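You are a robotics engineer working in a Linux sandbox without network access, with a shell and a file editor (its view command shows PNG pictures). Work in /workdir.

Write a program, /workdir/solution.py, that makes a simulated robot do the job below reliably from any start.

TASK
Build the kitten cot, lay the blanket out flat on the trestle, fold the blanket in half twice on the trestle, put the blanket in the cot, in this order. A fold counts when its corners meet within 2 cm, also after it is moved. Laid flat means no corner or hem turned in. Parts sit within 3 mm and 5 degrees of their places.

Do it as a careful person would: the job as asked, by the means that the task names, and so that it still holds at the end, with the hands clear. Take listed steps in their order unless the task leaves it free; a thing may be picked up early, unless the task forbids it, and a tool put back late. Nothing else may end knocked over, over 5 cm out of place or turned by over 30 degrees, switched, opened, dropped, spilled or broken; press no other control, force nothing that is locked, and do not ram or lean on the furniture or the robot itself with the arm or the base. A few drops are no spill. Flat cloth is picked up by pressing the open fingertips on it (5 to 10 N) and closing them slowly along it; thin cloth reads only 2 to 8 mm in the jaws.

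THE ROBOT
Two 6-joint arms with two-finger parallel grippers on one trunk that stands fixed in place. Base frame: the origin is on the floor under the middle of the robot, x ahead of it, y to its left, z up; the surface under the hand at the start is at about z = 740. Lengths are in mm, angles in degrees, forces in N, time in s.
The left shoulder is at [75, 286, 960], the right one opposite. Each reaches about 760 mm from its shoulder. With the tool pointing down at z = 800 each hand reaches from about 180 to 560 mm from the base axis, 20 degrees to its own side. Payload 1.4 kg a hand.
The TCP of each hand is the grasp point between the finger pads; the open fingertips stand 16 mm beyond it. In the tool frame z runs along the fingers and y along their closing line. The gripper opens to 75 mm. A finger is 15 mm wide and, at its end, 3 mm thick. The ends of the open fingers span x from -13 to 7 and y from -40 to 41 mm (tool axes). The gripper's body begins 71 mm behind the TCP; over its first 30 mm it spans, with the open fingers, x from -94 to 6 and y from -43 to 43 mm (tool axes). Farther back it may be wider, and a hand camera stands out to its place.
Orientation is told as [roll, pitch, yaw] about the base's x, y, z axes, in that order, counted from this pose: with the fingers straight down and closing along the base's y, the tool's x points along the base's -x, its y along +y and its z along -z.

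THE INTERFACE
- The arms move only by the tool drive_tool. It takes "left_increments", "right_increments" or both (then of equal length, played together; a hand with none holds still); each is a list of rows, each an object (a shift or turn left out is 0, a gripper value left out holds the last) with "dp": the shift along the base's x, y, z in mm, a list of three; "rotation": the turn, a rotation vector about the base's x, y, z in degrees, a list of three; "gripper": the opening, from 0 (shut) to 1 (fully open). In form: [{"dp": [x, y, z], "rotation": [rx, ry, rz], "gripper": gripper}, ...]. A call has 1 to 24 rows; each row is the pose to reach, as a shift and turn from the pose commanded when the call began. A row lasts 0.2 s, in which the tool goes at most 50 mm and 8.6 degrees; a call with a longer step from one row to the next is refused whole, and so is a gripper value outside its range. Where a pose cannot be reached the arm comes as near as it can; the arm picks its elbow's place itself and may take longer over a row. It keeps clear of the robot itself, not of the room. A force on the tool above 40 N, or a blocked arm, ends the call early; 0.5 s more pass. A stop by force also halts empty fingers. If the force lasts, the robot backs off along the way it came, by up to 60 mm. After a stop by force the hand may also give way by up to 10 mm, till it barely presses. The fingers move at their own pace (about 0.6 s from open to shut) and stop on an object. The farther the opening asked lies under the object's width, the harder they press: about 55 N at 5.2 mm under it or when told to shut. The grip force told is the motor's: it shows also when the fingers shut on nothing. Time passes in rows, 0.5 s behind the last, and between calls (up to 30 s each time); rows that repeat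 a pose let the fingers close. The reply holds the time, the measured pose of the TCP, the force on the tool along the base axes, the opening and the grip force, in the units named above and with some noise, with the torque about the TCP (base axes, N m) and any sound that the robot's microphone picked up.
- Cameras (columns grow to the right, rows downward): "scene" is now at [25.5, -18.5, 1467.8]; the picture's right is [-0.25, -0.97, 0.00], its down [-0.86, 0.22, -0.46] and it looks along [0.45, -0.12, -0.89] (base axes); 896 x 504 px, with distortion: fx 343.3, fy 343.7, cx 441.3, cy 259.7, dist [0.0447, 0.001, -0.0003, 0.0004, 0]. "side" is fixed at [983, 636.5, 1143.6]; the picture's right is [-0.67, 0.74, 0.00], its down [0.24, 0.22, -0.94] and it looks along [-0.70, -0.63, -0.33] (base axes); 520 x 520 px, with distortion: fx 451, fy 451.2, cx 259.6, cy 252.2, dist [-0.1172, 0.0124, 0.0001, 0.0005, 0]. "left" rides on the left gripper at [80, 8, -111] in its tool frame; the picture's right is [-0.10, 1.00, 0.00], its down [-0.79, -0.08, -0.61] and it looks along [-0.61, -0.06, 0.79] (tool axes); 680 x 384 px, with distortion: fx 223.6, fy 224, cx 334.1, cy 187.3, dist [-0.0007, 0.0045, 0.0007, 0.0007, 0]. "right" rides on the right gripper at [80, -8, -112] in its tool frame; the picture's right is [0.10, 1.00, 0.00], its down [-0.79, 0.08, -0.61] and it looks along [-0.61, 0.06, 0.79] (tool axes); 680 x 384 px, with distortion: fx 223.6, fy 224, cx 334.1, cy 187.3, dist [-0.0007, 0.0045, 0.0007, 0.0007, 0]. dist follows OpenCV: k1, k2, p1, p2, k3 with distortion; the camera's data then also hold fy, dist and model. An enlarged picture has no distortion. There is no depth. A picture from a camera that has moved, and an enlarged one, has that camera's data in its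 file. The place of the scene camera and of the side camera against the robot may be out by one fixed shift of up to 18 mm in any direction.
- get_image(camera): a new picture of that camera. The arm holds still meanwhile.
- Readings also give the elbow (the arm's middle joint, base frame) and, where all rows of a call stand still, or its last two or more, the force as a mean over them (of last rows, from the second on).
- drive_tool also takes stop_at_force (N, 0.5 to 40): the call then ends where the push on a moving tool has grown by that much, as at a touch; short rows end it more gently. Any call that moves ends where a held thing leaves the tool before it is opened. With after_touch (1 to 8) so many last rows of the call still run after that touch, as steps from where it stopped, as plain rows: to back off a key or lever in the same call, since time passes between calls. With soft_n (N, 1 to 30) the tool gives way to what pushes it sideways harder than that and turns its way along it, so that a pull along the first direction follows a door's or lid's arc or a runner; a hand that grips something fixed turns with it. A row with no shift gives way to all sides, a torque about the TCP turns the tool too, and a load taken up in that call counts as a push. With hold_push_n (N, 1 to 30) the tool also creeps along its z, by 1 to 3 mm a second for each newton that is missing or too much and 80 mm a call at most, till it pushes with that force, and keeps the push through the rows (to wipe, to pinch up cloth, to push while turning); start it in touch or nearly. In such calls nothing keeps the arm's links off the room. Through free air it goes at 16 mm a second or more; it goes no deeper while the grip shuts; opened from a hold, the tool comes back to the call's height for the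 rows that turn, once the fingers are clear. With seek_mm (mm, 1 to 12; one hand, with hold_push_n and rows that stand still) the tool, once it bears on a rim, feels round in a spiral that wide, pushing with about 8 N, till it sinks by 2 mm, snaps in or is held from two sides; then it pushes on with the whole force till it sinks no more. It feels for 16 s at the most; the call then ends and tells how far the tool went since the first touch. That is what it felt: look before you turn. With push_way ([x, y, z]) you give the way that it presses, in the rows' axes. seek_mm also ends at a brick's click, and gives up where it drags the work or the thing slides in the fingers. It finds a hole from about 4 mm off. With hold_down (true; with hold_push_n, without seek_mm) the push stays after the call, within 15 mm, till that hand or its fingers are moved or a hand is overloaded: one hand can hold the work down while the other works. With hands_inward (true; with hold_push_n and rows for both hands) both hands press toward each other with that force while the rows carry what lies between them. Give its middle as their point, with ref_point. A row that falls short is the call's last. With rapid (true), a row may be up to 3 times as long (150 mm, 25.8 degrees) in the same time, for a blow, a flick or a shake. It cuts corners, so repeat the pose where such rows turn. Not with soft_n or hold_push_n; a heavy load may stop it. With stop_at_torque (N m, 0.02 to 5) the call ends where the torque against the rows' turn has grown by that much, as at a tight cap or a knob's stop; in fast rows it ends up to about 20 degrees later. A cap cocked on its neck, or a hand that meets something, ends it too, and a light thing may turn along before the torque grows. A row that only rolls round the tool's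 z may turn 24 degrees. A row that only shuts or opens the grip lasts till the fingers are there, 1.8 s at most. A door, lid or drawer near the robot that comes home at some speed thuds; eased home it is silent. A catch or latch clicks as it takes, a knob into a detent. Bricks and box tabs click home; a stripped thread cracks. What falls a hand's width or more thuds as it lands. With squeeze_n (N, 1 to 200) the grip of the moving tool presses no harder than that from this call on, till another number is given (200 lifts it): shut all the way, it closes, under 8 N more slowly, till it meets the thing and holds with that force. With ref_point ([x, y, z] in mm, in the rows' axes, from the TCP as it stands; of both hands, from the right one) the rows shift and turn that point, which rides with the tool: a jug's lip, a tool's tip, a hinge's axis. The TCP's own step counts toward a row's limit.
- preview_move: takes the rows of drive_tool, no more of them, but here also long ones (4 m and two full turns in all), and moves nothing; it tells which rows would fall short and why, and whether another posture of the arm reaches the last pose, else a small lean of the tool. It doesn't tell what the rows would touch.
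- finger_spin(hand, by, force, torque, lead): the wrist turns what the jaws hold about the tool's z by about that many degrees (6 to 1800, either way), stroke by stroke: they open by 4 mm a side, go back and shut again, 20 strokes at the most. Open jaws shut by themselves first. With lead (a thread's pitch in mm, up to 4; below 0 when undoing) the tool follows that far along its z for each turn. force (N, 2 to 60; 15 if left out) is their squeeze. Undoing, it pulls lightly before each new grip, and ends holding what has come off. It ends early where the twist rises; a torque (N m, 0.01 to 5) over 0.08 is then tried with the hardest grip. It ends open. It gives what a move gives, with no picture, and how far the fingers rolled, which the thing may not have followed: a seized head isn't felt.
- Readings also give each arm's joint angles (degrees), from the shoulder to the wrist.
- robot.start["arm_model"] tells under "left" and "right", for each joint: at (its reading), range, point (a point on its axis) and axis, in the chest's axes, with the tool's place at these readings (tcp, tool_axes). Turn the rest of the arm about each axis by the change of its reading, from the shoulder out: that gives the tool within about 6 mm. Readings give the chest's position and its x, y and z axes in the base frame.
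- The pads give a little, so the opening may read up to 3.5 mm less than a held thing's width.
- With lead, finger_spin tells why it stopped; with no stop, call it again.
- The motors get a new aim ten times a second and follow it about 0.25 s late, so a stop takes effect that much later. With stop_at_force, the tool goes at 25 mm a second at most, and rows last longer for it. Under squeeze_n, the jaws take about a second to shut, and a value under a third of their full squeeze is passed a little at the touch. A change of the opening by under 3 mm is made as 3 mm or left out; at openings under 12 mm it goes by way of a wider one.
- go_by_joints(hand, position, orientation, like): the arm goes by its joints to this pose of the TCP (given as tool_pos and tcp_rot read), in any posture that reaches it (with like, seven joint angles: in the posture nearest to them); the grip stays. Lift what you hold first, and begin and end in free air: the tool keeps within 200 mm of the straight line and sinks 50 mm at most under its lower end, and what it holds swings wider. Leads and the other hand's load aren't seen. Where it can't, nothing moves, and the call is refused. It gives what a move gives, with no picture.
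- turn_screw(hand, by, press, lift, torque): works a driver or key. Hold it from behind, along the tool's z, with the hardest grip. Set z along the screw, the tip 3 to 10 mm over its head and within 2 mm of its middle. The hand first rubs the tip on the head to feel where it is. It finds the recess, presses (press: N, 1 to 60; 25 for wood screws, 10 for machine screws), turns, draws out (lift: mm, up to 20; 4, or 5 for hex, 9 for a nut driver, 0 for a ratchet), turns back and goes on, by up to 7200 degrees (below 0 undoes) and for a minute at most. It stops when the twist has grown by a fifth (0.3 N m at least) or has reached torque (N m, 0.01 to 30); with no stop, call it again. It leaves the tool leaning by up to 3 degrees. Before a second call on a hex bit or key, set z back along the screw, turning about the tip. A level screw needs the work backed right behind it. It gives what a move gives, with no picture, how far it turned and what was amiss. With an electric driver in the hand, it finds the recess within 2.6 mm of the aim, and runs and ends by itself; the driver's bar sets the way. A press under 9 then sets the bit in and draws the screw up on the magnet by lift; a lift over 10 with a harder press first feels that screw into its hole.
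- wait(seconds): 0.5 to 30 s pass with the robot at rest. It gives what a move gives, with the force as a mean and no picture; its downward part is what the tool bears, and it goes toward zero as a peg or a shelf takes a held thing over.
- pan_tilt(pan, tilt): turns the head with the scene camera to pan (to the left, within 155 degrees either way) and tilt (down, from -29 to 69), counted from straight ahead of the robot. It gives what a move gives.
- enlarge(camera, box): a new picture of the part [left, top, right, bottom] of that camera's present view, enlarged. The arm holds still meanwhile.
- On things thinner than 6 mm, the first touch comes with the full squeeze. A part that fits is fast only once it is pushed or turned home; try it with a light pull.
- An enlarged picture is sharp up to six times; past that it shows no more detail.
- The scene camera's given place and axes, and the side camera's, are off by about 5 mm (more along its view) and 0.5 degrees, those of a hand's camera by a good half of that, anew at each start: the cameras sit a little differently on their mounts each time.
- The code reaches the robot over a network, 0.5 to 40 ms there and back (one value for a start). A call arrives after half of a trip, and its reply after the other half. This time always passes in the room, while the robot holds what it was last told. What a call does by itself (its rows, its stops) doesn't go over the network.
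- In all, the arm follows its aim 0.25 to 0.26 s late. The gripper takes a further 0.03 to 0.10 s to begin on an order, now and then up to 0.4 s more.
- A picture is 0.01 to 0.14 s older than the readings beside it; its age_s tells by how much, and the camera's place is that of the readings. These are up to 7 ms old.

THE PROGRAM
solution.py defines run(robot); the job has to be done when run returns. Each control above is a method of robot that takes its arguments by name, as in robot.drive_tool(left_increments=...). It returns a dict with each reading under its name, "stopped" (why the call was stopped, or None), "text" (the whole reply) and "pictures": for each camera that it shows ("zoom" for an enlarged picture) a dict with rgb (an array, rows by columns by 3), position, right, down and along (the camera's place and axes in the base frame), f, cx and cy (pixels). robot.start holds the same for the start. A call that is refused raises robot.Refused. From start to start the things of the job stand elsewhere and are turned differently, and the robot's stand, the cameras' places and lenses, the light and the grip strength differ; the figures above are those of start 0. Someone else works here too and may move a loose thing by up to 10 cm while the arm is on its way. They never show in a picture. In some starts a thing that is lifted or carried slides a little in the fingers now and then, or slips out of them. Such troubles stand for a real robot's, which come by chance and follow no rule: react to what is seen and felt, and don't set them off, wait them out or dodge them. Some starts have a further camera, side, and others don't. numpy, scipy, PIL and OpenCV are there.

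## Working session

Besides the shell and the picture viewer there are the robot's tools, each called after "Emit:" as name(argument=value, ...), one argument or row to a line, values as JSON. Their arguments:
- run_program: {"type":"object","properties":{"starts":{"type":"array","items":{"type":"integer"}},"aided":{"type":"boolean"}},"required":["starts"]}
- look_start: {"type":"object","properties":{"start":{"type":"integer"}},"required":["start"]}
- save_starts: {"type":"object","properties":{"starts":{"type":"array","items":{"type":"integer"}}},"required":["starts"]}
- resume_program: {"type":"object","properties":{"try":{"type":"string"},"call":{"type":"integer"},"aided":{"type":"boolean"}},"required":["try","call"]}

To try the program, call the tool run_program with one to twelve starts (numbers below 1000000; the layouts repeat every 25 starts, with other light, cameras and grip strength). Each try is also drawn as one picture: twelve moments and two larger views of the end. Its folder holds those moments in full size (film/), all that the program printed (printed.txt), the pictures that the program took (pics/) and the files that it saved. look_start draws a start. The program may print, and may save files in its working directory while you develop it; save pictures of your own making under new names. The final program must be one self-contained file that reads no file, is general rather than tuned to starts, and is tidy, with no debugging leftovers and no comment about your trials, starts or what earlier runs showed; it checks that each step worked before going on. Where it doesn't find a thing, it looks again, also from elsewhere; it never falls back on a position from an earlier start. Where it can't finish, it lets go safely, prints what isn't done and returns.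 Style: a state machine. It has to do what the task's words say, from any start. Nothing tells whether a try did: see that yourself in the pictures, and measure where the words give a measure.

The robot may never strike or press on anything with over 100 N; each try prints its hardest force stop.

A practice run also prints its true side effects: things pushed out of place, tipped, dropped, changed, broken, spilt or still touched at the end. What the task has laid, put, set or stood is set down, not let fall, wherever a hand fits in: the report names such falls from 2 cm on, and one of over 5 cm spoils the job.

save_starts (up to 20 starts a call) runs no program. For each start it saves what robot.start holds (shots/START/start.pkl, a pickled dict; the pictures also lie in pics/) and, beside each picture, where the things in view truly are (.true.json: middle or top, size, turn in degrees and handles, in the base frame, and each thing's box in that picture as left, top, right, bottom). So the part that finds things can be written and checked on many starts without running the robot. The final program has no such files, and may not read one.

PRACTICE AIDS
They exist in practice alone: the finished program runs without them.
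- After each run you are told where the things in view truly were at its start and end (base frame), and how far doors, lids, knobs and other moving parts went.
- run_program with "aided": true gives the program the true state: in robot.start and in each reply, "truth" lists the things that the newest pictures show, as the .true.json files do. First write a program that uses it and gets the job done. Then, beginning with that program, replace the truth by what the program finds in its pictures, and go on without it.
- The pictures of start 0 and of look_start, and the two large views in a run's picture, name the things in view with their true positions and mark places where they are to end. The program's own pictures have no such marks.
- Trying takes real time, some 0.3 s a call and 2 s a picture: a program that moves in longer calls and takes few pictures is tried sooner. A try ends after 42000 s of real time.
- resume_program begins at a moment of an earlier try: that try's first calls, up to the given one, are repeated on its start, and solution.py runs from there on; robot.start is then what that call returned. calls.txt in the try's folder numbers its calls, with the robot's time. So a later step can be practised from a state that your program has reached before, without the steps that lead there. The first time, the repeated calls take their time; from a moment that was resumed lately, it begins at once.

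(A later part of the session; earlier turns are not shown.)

```bash
cd /workdir && for d in runs/121_start* runs/098_start*; do grep -hE "FOLD2|taken|peeled|over |laid \[\[|FOLDCOT" $d/log.txt | sed -E 's/^\[([0-9]+) t=[^]]*\]/\1/; s/, /,/g; s/ d[0-9]+_.*//' | cut -c1-150 | sed "s|^|${d#runs/} |"; done | grep -v "^$" | head -120
```

```text
121_start104 FOLD2 [214 293 214 257] [5,5,8] [36,14,3] [8,17,19] max 39
121_start104 FOLD2 [214 288 213 257] [4,5,8] [35,16,5] [6,17,19] max 38
121_start104 386 taken 0.00 [[0,0,35],[3,-3,43],[8,-23,37],[14,-8,70]] max 24 span 104.98 98.69 [0.0,8.3]
121_start104 393 peeled [[0,0,105],[2,-3,113],[12,-22,106],[8,-8,141]] max 25 span 198.86 193.61 [8.6,8.0]
121_start104 397 over [[0,0,259],[-3,-1,269],[9,-24,269],[-14,-3,294]] max 31 span 188.48 193.61 [7.4,7.7]
121_start104 399 laid [[0,0,53],[-1,-4,62],[1,-28,62],[-6,-11,89]] max 28 span 192.40 193.98 [7.4,7.7]
121_start104 FOLDCOT [228 271 206 274] [0,7,36] [32,12,31] [-4,25,49] max 37
121_start116 FOLD2 [210 284 212 234] [5,1,9] [30,-4,5] [12,-6,23] max 30
121_start116 FOLD2 [208 283 211 237] [5,1,9] [30,-2,6] [10,-5,23] max 30
121_start116 365 taken 0.22 [[0,0,8],[-25,33,42],[-45,21,42],[-20,16,72]] max 49 span 105.24 98.12 [0.0,7.4]
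121_start116 383 taken 0.00 [[0,0,39],[3,-1,43],[-19,-10,37],[5,-23,76]] max 27 span 103.31 97.93 [0.0,8.3]
121_start116 390 peeled [[0,0,113],[3,-1,117],[-11,-18,104],[7,-26,148]] max 26 span 187.80 182.01 [6.9,8.3]
121_start116 394 over [[0,0,268],[-3,2,274],[-7,-21,263],[-15,-12,308]] max 23 span 178.04 182.01 [6.2,7.6]
121_start116 396 laid [[0,0,32],[4,-87,66],[-13,-100,51],[-7,-107,98]] max 107 span 180.69 182.41 [6.0,7.4]
121_start116 FOLDCOT [194 232 233 271] [107,40,31] [136,35,31] [96,42,43] max 140
121_start116 FOLD2 [214 281 215 253] [1,1,9] [24,-2,3] [7,4,22] max 24
121_start116 FOLD2 [212 273 213 256] [1,1,9] [23,1,3] [7,4,22] max 23
121_start116 563 taken 0.00 [[0,0,32],[3,-2,37],[-11,-18,33],[11,-21,64]] max 23 span 110.78 105.89 [0.0,8.5]
121_start116 570 peeled [[0,0,104],[2,-1,111],[-4,-21,106],[11,-17,141]] max 21 span 177.56 178.00 [8.3,8.5]
121_start116 574 over [[0,0,262],[-3,0,269],[-4,-20,265],[-12,-12,299]] max 20 span 173.11 178.00 [6.9,8.3]
121_start116 576 laid [[0,0,56],[-1,-2,63],[-14,-17,55],[-11,-15,92]] max 22 span 177.63 178.40 [6.9,8.3]
121_start116 FOLDCOT [222 267 203 284] [2,1,36] [20,-3,37] [-7,12,50] max 30
121_start117 FOLD2 [212 264 214 258] [4,-9,9] [5,-1,15] [2,0,27] max 9
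121_start117 FOLD2 [208 262 215 258] [6,-8,9] [7,-4,15] [4,-3,28] max 9
121_start117 538 taken 0.00 [[0,0,39],[-4,-12,36],[5,-22,68],[9,-18,78]] max 22 span 107.41 105.89 [0.0,8.7]
121_start117 545 peeled [[0,0,107],[1,-14,103],[5,-22,135],[7,-15,147]] max 22 span 175.18 173.66 [7.5,8.4]
121_start117 549 over [[0,0,262],[3,-14,260],[-10,-20,290],[-16,-11,300]] max 22 span 166.58 173.66 [6.3,8.4]
121_start117 551 laid [[0,0,56],[-2,-15,53],[-10,-21,82],[-12,-16,95]] max 23 span 168.38 174.07 [6.3,8.4]
121_start117 FOLDCOT [222 250 204 269] [14,-26,31] [18,-17,40] [-5,1,51] max 32
121_start118 FOLD2 [214 282 218 258] [2,6,8] [22,6,8] [2,16,20] max 23
121_start118 FOLD2 [213 275 216 260] [2,6,8] [21,7,8] [0,15,21] max 23
121_start118 362 taken 0.00 [[0,0,32],[3,0,37],[6,-22,40],[21,-9,66]] max 22 span 109.23 105.89 [0.0,7.9]
121_start118 369 peeled [[0,0,101],[3,1,106],[12,-17,112],[14,-4,140]] max 20 span 182.66 179.98 [6.5,7.6]
121_start118 373 over [[0,0,47],[-30,-204,271],[-20,-220,269],[-40,-201,304]] max 220 span 176.72 179.98 [5.8,6.8]
121_start118 375 laid [[0,0,31],[135,-191,52],[137,-212,60],[132,-198,83]] max 252 span 177.00 180.38 [5.8,6.8]
121_start118 FOLDCOT [196 264 214 276] [234,140,31] [259,138,35] [218,162,43] max 293
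121_start118 FOLD2 [208 278 218 248] [3,2,9] [14,4,30] [-6,-1,31] max 20
121_start118 FOLD2 [201 274 215 252] [3,2,9] [13,3,31] [-6,-3,31] max 20
121_start118 563 taken 0.00 [[0,0,34],[0,-2,37],[9,-19,70],[10,-6,62]] max 21 span 104.58 98.69 [0.0,7.9]
121_start118 570 peeled [[0,0,106],[0,-2,108],[8,-18,142],[5,-5,134]] max 19 span 187.30 188.54 [6.1,7.9]
121_start118 574 over [[0,0,262],[-1,-2,264],[-13,-12,299],[-11,-2,287]] max 17 span 177.75 188.54 [5.4,7.9]
121_start118 576 laid [[0,0,54],[-1,-2,56],[-11,-21,88],[-5,-6,81]] max 23 span 177.77 188.92 [4.7,7.9]
121_start118 FOLDCOT [220 273 201 257] [5,4,36] [20,4,45] [-21,10,56] max 42
121_start119 FOLD2 [211 277 218 254] [1,4,9] [19,12,18] [-1,14,21] max 21
121_start119 FOLD2 [210 270 215 257] [1,3,10] [17,12,19] [-2,11,22] max 21
121_start119 414 taken 0.00 [[0,0,41],[4,-1,45],[1,-13,59],[22,-3,65]] max 23 span 107.37 105.89 [0.0,7.7]
121_start119 421 peeled [[0,0,104],[3,1,109],[2,-12,123],[14,6,133]] max 21 span 186.41 182.30 [7.0,7.3]
121_start119 425 over [[0,0,262],[-1,4,269],[-5,-3,282],[-8,16,290]] max 19 span 176.47 182.30 [6.6,7.3]
121_start119 427 laid [[0,0,49],[2,-1,58],[-6,-11,70],[7,1,84]] max 17 span 183.91 182.70 [5.9,7.0]
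121_start119 FOLDCOT [225 264 208 276] [0,8,38] [14,13,48] [-14,26,49] max 30
121_start119 FOLD2 [214 281 218 256] [0,19,3] [27,17,8] [5,20,24] max 31
121_start119 FOLD2 [209 277 216 255] [0,18,3] [27,15,9] [2,17,24] max 30
121_start120 FOLD2 [202 260 213 252] [-4,0,18] [0,-16,16] [-8,-3,23] max 16
121_start120 FOLD2 [191 257 209 255] [-2,-1,18] [2,-16,16] [-10,-6,23] max 16
121_start120 443 taken 0.00 [[0,0,42],[3,-4,51],[4,-12,64],[14,-8,74]] max 16 span 102.97 98.12 [0.0,8.6]
121_start120 450 peeled [[0,0,111],[3,-3,121],[4,-10,134],[9,-2,145]] max 10 span 172.33 175.41 [8.6,8.6]
121_start120 454 over [[0,0,262],[-3,-1,273],[-8,-10,283],[-13,0,293]] max 13 span 166.47 175.41 [7.9,8.3]
121_start120 456 laid [[0,0,58],[-1,-4,68],[-6,-11,79],[-2,-5,92]] max 12 span 172.21 175.82 [7.6,7.9]
121_start120 FOLDCOT [217 252 206 269] [-5,4,43] [3,-23,46] [-17,-4,51] max 27
121_start121 FOLD2 [206 283 215 258] [-2,11,9] [27,0,3] [5,2,26] max 30
121_start121 FOLD2 [202 279 213 259] [-3,10,9] [26,0,3] [3,2,28] max 30
121_start121 322 taken 0.00 [[0,0,37],[8,-1,44],[-17,-15,42],[1,-20,69]] max 28 span 110.68 105.84 [0.0,7.4]
121_start121 329 peeled [[0,0,108],[4,1,119],[-11,-20,109],[-1,-23,140]] max 25 span 187.00 185.06 [7.4,7.0]
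121_start121 333 over [[0,0,68],[-50,-170,269],[-52,-199,269],[-61,-186,295]] max 205 span 180.76 185.06 [7.0,7.0]
121_start121 335 laid [[0,0,31],[99,-185,69],[78,-202,59],[82,-202,91]] max 218 span 184.78 185.45 [7.0,6.6]
121_start121 FOLDCOT [208 251 239 265] [205,135,31] [237,123,31] [201,131,50] max 266
121_start121 FOLD2 [215 296 211 230] [-1,5,9] [34,3,4] [6,10,24] max 34
121_start121 FOLD2 [223 297 211 233] [0,5,9] [36,2,4] [6,12,26] max 35
121_start121 479 taken 0.00 [[0,0,35],[5,-5,45],[-19,-14,28],[9,-18,77]] max 28 span 108.59 105.89 [0.0,7.8]
121_start121 486 peeled [[0,0,106],[5,-2,117],[-2,-22,95],[7,-15,148]] max 22 span 198.52 193.79 [8.2,7.4]
121_start121 490 over [[0,0,267],[-7,4,280],[3,-23,266],[-18,0,310]] max 31 span 186.70 193.79 [6.6,7.0]
121_start121 492 laid [[0,0,30],[92,-188,68],[91,-206,45],[83,-202,97]] max 225 span 178.26 194.16 [6.2,7.0]
121_start121 FOLDCOT [201 260 204 259] [222,101,33] [251,92,34] [214,113,50] max 267
098_start1 FOLD2 [200 270 204 252] [13,-2,11] [-4,2,28] [1,-14,26] max 17
098_start1 298 taken 0.00 [[0,0,106],[7,-1,121],[8,14,135],[-7,10,144]] max 17 span 181.04 184.83 [5.8,9.0]
098_start1 302 over [[0,0,249],[-9,-3,258],[4,8,276],[-12,20,282]] max 23 span 181.98 184.83 [5.8,8.3]
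098_start1 304 laid [[0,0,59],[-13,-7,69],[-1,4,86],[-17,16,93]] max 23 span 183.87 185.10 [5.8,8.3]
098_start1 FOLDCOT [224 257 219 261] [-15,12,43] [-12,17,50] [-7,2,56] max 20
098_start10 FOLD2 [205 272 211 252] [0,4,9] [9,10,13] [-8,-19,20] max 33
098_start10 243 taken 0.00 [[0,0,105],[4,0,111],[11,-8,119],[-3,10,148]] max 22 span 180.19 175.95 [10.8,9.3]
098_start10 247 over [[0,0,265],[1,1,271],[2,-7,281],[-16,22,301]] max 34 span 175.92 175.95 [9.6,8.7]
098_start10 249 laid [[0,0,58],[2,-1,63],[5,-11,70],[1,12,101]] max 23 span 181.00 176.24 [9.3,8.1]
098_start10 FOLDCOT [232 257 223 248] [-17,27,31] [-2,31,31] [-14,16,48] max 32
098_start11 FOLD2 [201 268 210 257] [7,-7,22] [-6,7,27] [-10,-17,44] max 25
098_start11 251 taken 0.00 [[0,0,107],[5,0,118],[4,0,135],[-5,17,148]] max 19 span 175.56 174.65 [7.4,8.4]
098_start11 255 over [[0,0,254],[1,-2,268],[-1,2,285],[-2,22,294]] max 24 span 174.43 174.65 [7.2,7.6]
098_start11 257 laid [[0,0,54],[1,-5,67],[1,-4,85],[-1,15,97]] max 20 span 177.57 174.94 [7.2,7.6]
098_start11 FOLDCOT [223 243 223 281] [10,-1,44] [5,15,50] [-4,1,67] max 17
098_start12 FOLD2 [203 280 213 257] [7,5,6] [15,12,11] [-8,-7,23] max 30
098_start12 133 taken 0.00 [[0,0,106],[10,-9,106],[20,-21,123],[2,4,133]] max 30 span 192.89 188.06 [8.4,6.7]
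098_start12 137 over [[0,0,53],[-58,-229,256],[-56,-230,286],[-63,-200,276]] max 236 span 187.04 188.06 [7.4,6.1]
098_start12 139 laid [[0,0,31],[79,-215,58],[82,-215,89],[74,-186,79]] max 230 span 185.51 188.33 [7.4,5.1]
098_start12 FOLDCOT [181 250 218 268] [253,94,31] [252,115,40] [221,109,39] max 277
098_start12 FOLD2 [197 266 211 258] [8,-8,5] [5,-3,18] [-8,-20,32] max 21
098_start12 431 taken 0.00 [[0,0,118],[-7,-6,121],[2,7,140],[-16,17,150]] max 24 span 182.37 181.23 [6.3,10.6]
098_start12 435 over [[0,0,260],[-7,-1,267],[-1,12,287],[-15,30,294]] max 33 span 180.37 181.23 [6.1,9.1]
098_start12 437 laid [[0,0,63],[-6,-1,69],[5,6,90],[-4,25,102]] max 26 span 180.43 181.51 [6.1,8.9]
098_start12 FOLDCOT [209 260 215 269] [0,-6,36] [1,15,64] [-4,-2,71] max 21
098_start13 FOLD2 [206 268 208 255] [6,-7,8] [8,-10,13] [-6,-14,38] max 15
098_start13 189 taken 0.00 [[0,0,109],[2,-5,123],[-3,-10,132],[-5,1,144]] max 11 span 177.11 174.42 [7.8,11.5]
098_start13 193 over [[0,0,258],[-2,-5,273],[-8,-5,281],[-9,8,291]] max 14 span 174.06 174.42 [7.4,10.5]
098_start13 195 laid [[0,0,60],[-2,-7,73],[-7,-7,83],[-5,4,95]] max 11 span 175.93 174.70 [7.4,10.5]
098_start13 FOLDCOT [230 253 210 269] [-17,12,35] [-19,11,42] [-21,19,51] max 28
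098_start14 FOLD2 [196 262 226 258] [8,-21,8] [5,-9,26] [1,-21,42] max 22
098_start14 363 taken 0.00 [[0,0,102],[-7,9,111],[-1,-2,124],[-3,10,133]] max 12 span 175.44 179.52 [7.8,11.4]
098_start14 367 over [[0,0,258],[-4,12,265],[-12,2,277],[-11,16,290]] max 19 span 178.10 179.52 [7.6,10.6]
098_start14 369 laid [[0,0,54],[-3,10,63],[-6,-2,76],[-3,10,90]] max 12 span 176.87 179.80 [7.6,10.4]
098_start14 FOLDCOT [210 263 215 262] [-14,-16,37] [-14,1,41] [-7,-3,53] max 20
098_start15 FOLD2 [204 267 211 260] [6,-15,12] [-3,-3,17] [-9,-13,34] max 16
098_start15 161 taken 0.00 [[0,0,113],[-6,4,113],[-5,9,127],[-7,15,142]] max 16 span 181.39 178.17 [9.0,8.1]
098_start15 165 over [[0,0,263],[-7,5,262],[-8,13,274],[-7,23,284]] max 24 span 178.43 178.17 [8.8,6.8]
098_start15 167 laid [[0,0,71],[-7,6,70],[-8,13,82],[-7,24,92]] max 25 span 175.85 178.45 [8.8,6.8]
098_start15 FOLDCOT [237 276 197 256] [0,-10,55] [-20,9,53] [-31,21,61] max 43
098_start15 FOLD2 [203 268 213 258] [4,-6,8] [-12,-3,24] [-13,-12,27] max 18
098_start15 431 taken 0.00 [[0,0,103],[-3,-3,123],[-2,9,122],[-1,10,136]] max 13 span 175.45 176.72 [8.1,11.1]
098_start15 435 over [[0,0,253],[-4,9,275],[2,16,272],[1,22,286]] max 22 span 174.60 176.72 [7.2,10.5]
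098_start15 437 laid [[0,0,57],[-3,4,79],[3,12,77],[4,15,92]] max 15 span 175.62 177.00 [7.0,10.5]
098_start15 FOLDCOT [212 266 199 260] [0,-6,37] [-3,2,60] [-6,3,66] max 10
098_start2 FOLD2 [200 277 207 253] [10,-12,9] [12,9,15] [-2,-6,27] max 21
098_start2 164 taken 0.00 [[0,0,102],[4,1,109],[23,-6,125],[6,2,140]] max 23 span 186.61 186.12 [7.5,8.5]
```

```bash
cd /workdir && rm -f /tmp/m.png && cat dev/whole.py && python3 dev/whole.py 121 COT 4 450
```

```text
# usage: whole.py run tag cols width
import sys; sys.path.insert(0,'/workdir/dev')
from lib import *
ims=[]
for d in sorted(glob.glob(f'runs/{sys.argv[1]}_start*'),key=lambda d:int(d.split('start')[1])):
  for f in sorted(glob.glob(d+'/z*.pkl')):
    tag,ps,R,C=pickle.load(open(f,'rb'))
    if tag in sys.argv[2].split(','):
        p=pic(ps[0]); u=unit(R[1]+R[0]-R[2]-R[3]); v=np.cross(EZ,u); w=int(sys.argv[4]); W=600 if tag=='1' else 340; g=np.mgrid[140:-140:1j*(280*w//W),-W/2:W/2:1j*w]
        z={'COT':785,'2':756,'1':748}[tag]; m=p.raised(R.mean(0),z)
        ims.append(label(np.clip(sample(cv2.GaussianBlur(p.rgb,(0,0),.8),p.pixels(m+g[0][...,None]*v+g[1][...,None]*u)),0,255).astype(np.uint8),d.split('start')[1]+' '+tag))
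mosaic(ims,int(sys.argv[3]))
```

View /tmp/m.png

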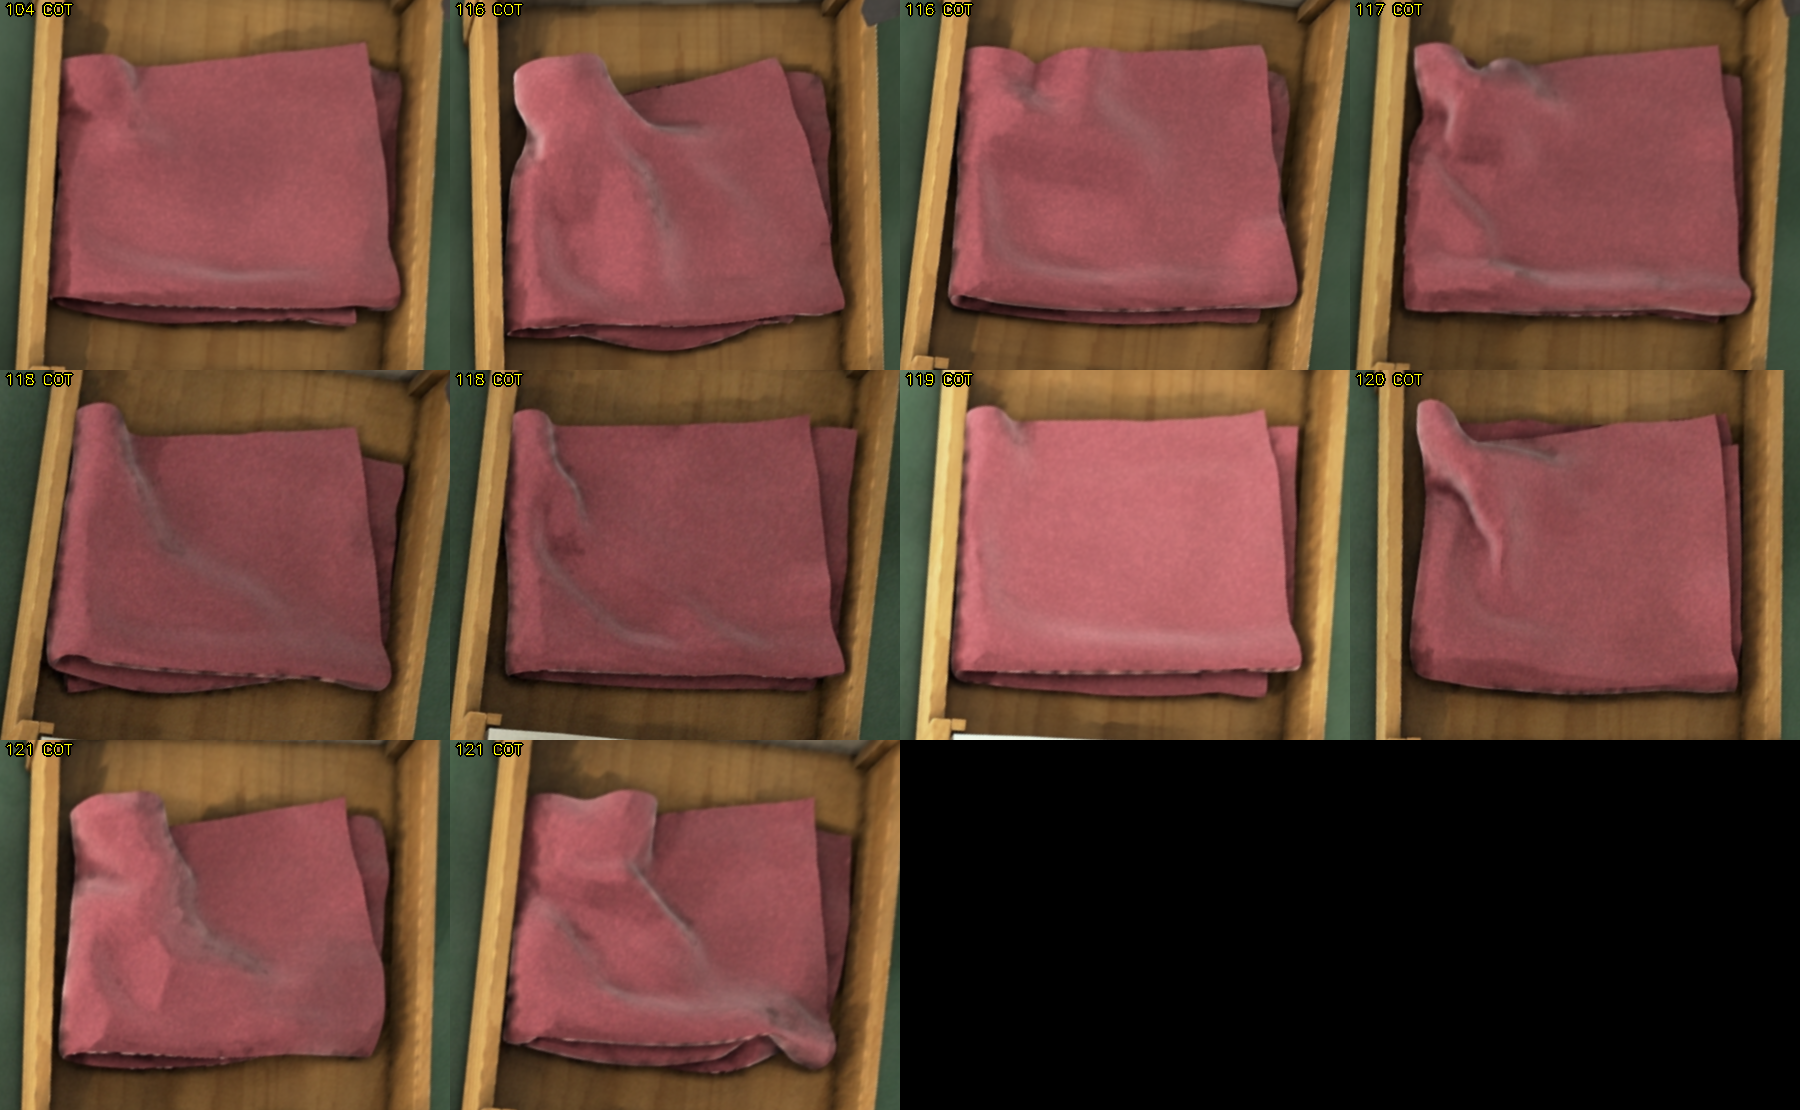

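```bash
cd /workdir && cp -r src bak/src_s && cat src/f_reach.py && cat dev/off_job.py
```

```text
# ---------------------------------------------------------------- choosing the hand's attitude along a path

def attitudes(twists, sways, nods):
    """Turns of the tool about the vertical, about its closing line and across that line."""
    angles = block(twists, sways, nods)
    return angles, Rotation.from_euler("ZXY", angles[:, [0, 2, 1]], True).as_matrix() @ DOWN


def pinching(nod):
    return attitudes(np.arange(-50, 51, 10), np.arange(-55, 56, 5), (nod - 4, nod, nod + 4))


FREE = attitudes(np.arange(-90, 91, 15), *[(-110, -95, -80, -65, -50, -36, -24, -12, 0, 12, 24, 36, 50, 65, 80, 95, 110)] * 2)


class Station:
    """A point on a fingertip path.

    closing is the heading of the jaws' closing line and nod how far the fingers should point that way;
    care weighs leaving that attitude: by twisting, by swaying about the closing line and by nodding.
    Where the point can't be reached, it may give by so many mm toward the middle of the arm's range.
    shown are points that the arm should not hide from the head camera; drop is how far it must be free to sink.
    The flips of a path's last station tell whether the hand may be turned by half a turn (1) or not (0).
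    """

    def __init__(self, point, closing, nod=0.0, care=(0.2, 0.2, 0.2), choices=FREE, opening=0.0, margin=12.0,
                 back=0.0, give=240, shown=None, sway=0.0, drop=0.0, flips=(0, 1)):
        self.point, self.closing, self.nod, self.care = np.asarray(point, float), closing, nod, care
        self.choices, self.opening, self.margin, self.back, self.give = choices, opening, margin, back, give
        self.shown, self.sway, self.drop, self.flips = shown, sway, drop, flips

    def options(self, rig, hand, boxes, flip):
        """The postures that may serve, and their costs; flip turns the hand by half a turn."""
        angles, turns = self.choices
        turns = turn(EZ, self.closing - 90) @ turns
        easier = unit(at_height(ARM_BASE[hand] + 300 * EX, min(self.point[2], 1100)) - self.point)
        for give in range(0, self.give + 1, 15):
            poses = frame(turns @ turn(EZ, 180 * flip), self.point + give * easier - turns @ (TIP + self.back * EY))
            joints, slack = rig.solve(hand, poses)
            costs = (((angles - (0, self.sway, self.nod)) * self.care / 20) ** 2).sum(1) + (np.maximum(14 - slack, 0) / 8) ** 2
            order = np.argsort(costs)
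            order = order[slack[order] > 4][:600]
            joints, poses, costs = joints[order], poses[order], costs[order] + give / 3
            balls = arm_balls(hand, joints, self.opening)
            room = np.minimum.reduce([clearance(balls, boxes), clearance(arm_balls(hand, joints, fingers=False), TABLE_TOP),
                                      3 * (apply(poses, [(-96, 0, -45)])[:, 0, 2] - TABLE_Z - 10)]) - self.margin
            if self.drop:
                room = np.minimum(room, clearance((balls[0] - self.drop * EZ, balls[1]), boxes))
            if (room > 0).any():
                break
        if self.shown is not None:
            costs += np.clip(25 - sight(rig.view.eye, self.shown, balls), 0, 50).sum(1) / 12
        return joints[room > 0], (costs + (np.maximum(20 - room, 0) / 14) ** 2)[room > 0]


def arm_gap(hand, joints, others):
    return between(arm_balls(hand, joints, 50), arm_balls(OTHER[hand], others, 50))


def jostling(gaps):
    return (np.maximum(60 - gaps, 0) / 20) ** 2 + (np.maximum(38 - gaps, 0) / 3) ** 2


def best_path(hand, options, start, others):
    """The best postures among the options of a row of stations, and their cost; others are the other arm's postures."""
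    layers, totals, before = [], np.zeros(1), None if start is None else start[None]
    for index, (joints, costs) in enumerate(options):
        if not len(joints):
            return np.inf, None
        if others is not None:
            costs = costs + jostling(arm_gap(hand, joints, others[index]))
        joints, costs = joints[np.argsort(costs)[:250]], np.sort(costs)[:250]
        steps = np.zeros((1, len(joints))) if before is None else (((joints - before[:, None]) / 50) ** 2).sum(-1)
        layers.append((joints, np.argmin(totals[:, None] + steps, 0)))
        totals, before = (totals[:, None] + steps).min(0) + costs, joints
    path, best = [], np.argmin(totals)
    for joints, back in reversed(layers):
        path.insert(0, joints[best])
        best = back[best]
    return totals.min(), np.array(path)


def plan_paths(rig, stations, boxes, flips=None, crowded=False):
    """Paths for one hand or for two that keep clear of each other: (cost, {hand: poses}, {hand: flip}).

    With flips given, the hands already hold something and go on from where they are.
    With crowded, a hand that has no stations can't make way.
    """
    options = {hand: {flip: [station.options(rig, hand, boxes, flip) for station in row]
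                      for flip in ([flips[hand]] if flips else row[-1].flips)} for hand, row in stations.items()}
    still = {OTHER[hand]: np.tile(rig.posture(OTHER[hand]), (len(row), 1)) for hand, row in stations.items() if crowded}

    def plan(hand, others):
        return min((best_path(hand, row, rig.posture(hand) if flips else None, others) + (flip,)
                    for flip, row in options[hand].items()), key=lambda found: found[0])

    def in_turn(hands):
        costs, postures, chosen = {}, dict(still), {}
        for hand in hands:
            costs[hand], postures[hand], chosen[hand] = plan(hand, postures.get(OTHER[hand]))
            if postures[hand] is None:
                return np.inf, {}, {}, np.inf
        paths, gap = {hand: tool_pose(hand, joints) for hand, joints in postures.items()}, np.inf
        if len(paths) == 2:
            gap = arm_gap("left", *(solve_arm(hand, dense(paths[hand], 4))[0] for hand in HANDS)).min()
        cost = sum(costs.values()) + jostling(gap) if gap > 20 else np.inf
        return cost, {hand: paths[hand] for hand in stations}, chosen, gap

    best = in_turn(stations)
    if len(stations) == 2 and best[3] < 70:
        best = min(in_turn(HANDS * 2), in_turn(HANDS[::-1] * 2), key=lambda found: found[0])
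    return best[:3]
import sys; sys.path.insert(0,'/workdir/dev')
from lib import *
import lib
from lib import _Old
Outline.follow=lambda s,o,p,g:g
lib.trace=lambda *a,**k:None; _s=lib.sample; lib.sample=lambda i,p:_s(i,p)*(sys._getframe(1).f_code.co_name!="tuck_in")
_pp=lib.plan_paths
def pp(rig,st,*a):
    r=_pp(rig,st,*a); print('  plan',len(min(st.values(),key=len)),round(r[0],1),*[(h[0],r[2][h],tip(p[-1]).astype(int).tolist(),p[-1][:3,2].round(1).tolist(),[int(wrap(heading(q[:3,1])+180*r[2][h]-x.closing)) for q,x in zip(p,st[h])],solve_arm(h,p)[0][:,5].astype(int).tolist()) for h,p in r[1].items()]); return r
lib.plan_paths=pp
for s in sys.argv[3:]:
  d=f'runs/{sys.argv[1]}_start{s}'; T=open(d+'/log.txt').read()
  for name in sys.argv[2].split(','):
    call=re.search(r'STATE '+name+r'.*',T); call=re.findall(r'checkpoint (\d+)',T[:call.start()])[-1]
    g,j,st=_Old(open(f'{d}/cp{call}.pkl','rb')).load(); print(s,st.name,call)
    r=Ideal(); r.P=dict(g.sent); g.robot=r; c=j.cloth; c.pinning=False; o=j.outline=Outline(j.outline.picture,j.scene.on_table); c.look=lambda *a:o; g.close_up=lambda *a:o.picture; t=time.time()
    try:
        if name=='DRAW_COT_NEAR':
            if os.environ.get('B'): j.scene.seated=list(BOARDS)
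            tr=Transfer(*j.shape()); e,a=tr.overreach(); print('  over',e); j.folder.draw_near(tr); o.points=o.points-max(e,0)*a; j.scene.expect_blanket(o.points); j.scene.find_cot=lambda:0; j.builder.steer_cot=lambda goal,t:j.scene.expect_cot(goal); j.draw_cot_near(); tr=Transfer(*j.shape())
            print('  cot',j.scene.cot[:2,3],heading(j.scene.cot[:3,1]),tr.strain(j.scene.cot),tr.length,tr.holds,[norm(n.slide) for n in tr.nips.values()]); j.tuck_in()
        else: getattr(j,name.lower())()
    except Trouble as e: print(e,[(t.name,t.lineno) for t in traceback.extract_tb(e.__traceback__)[1:]])
```

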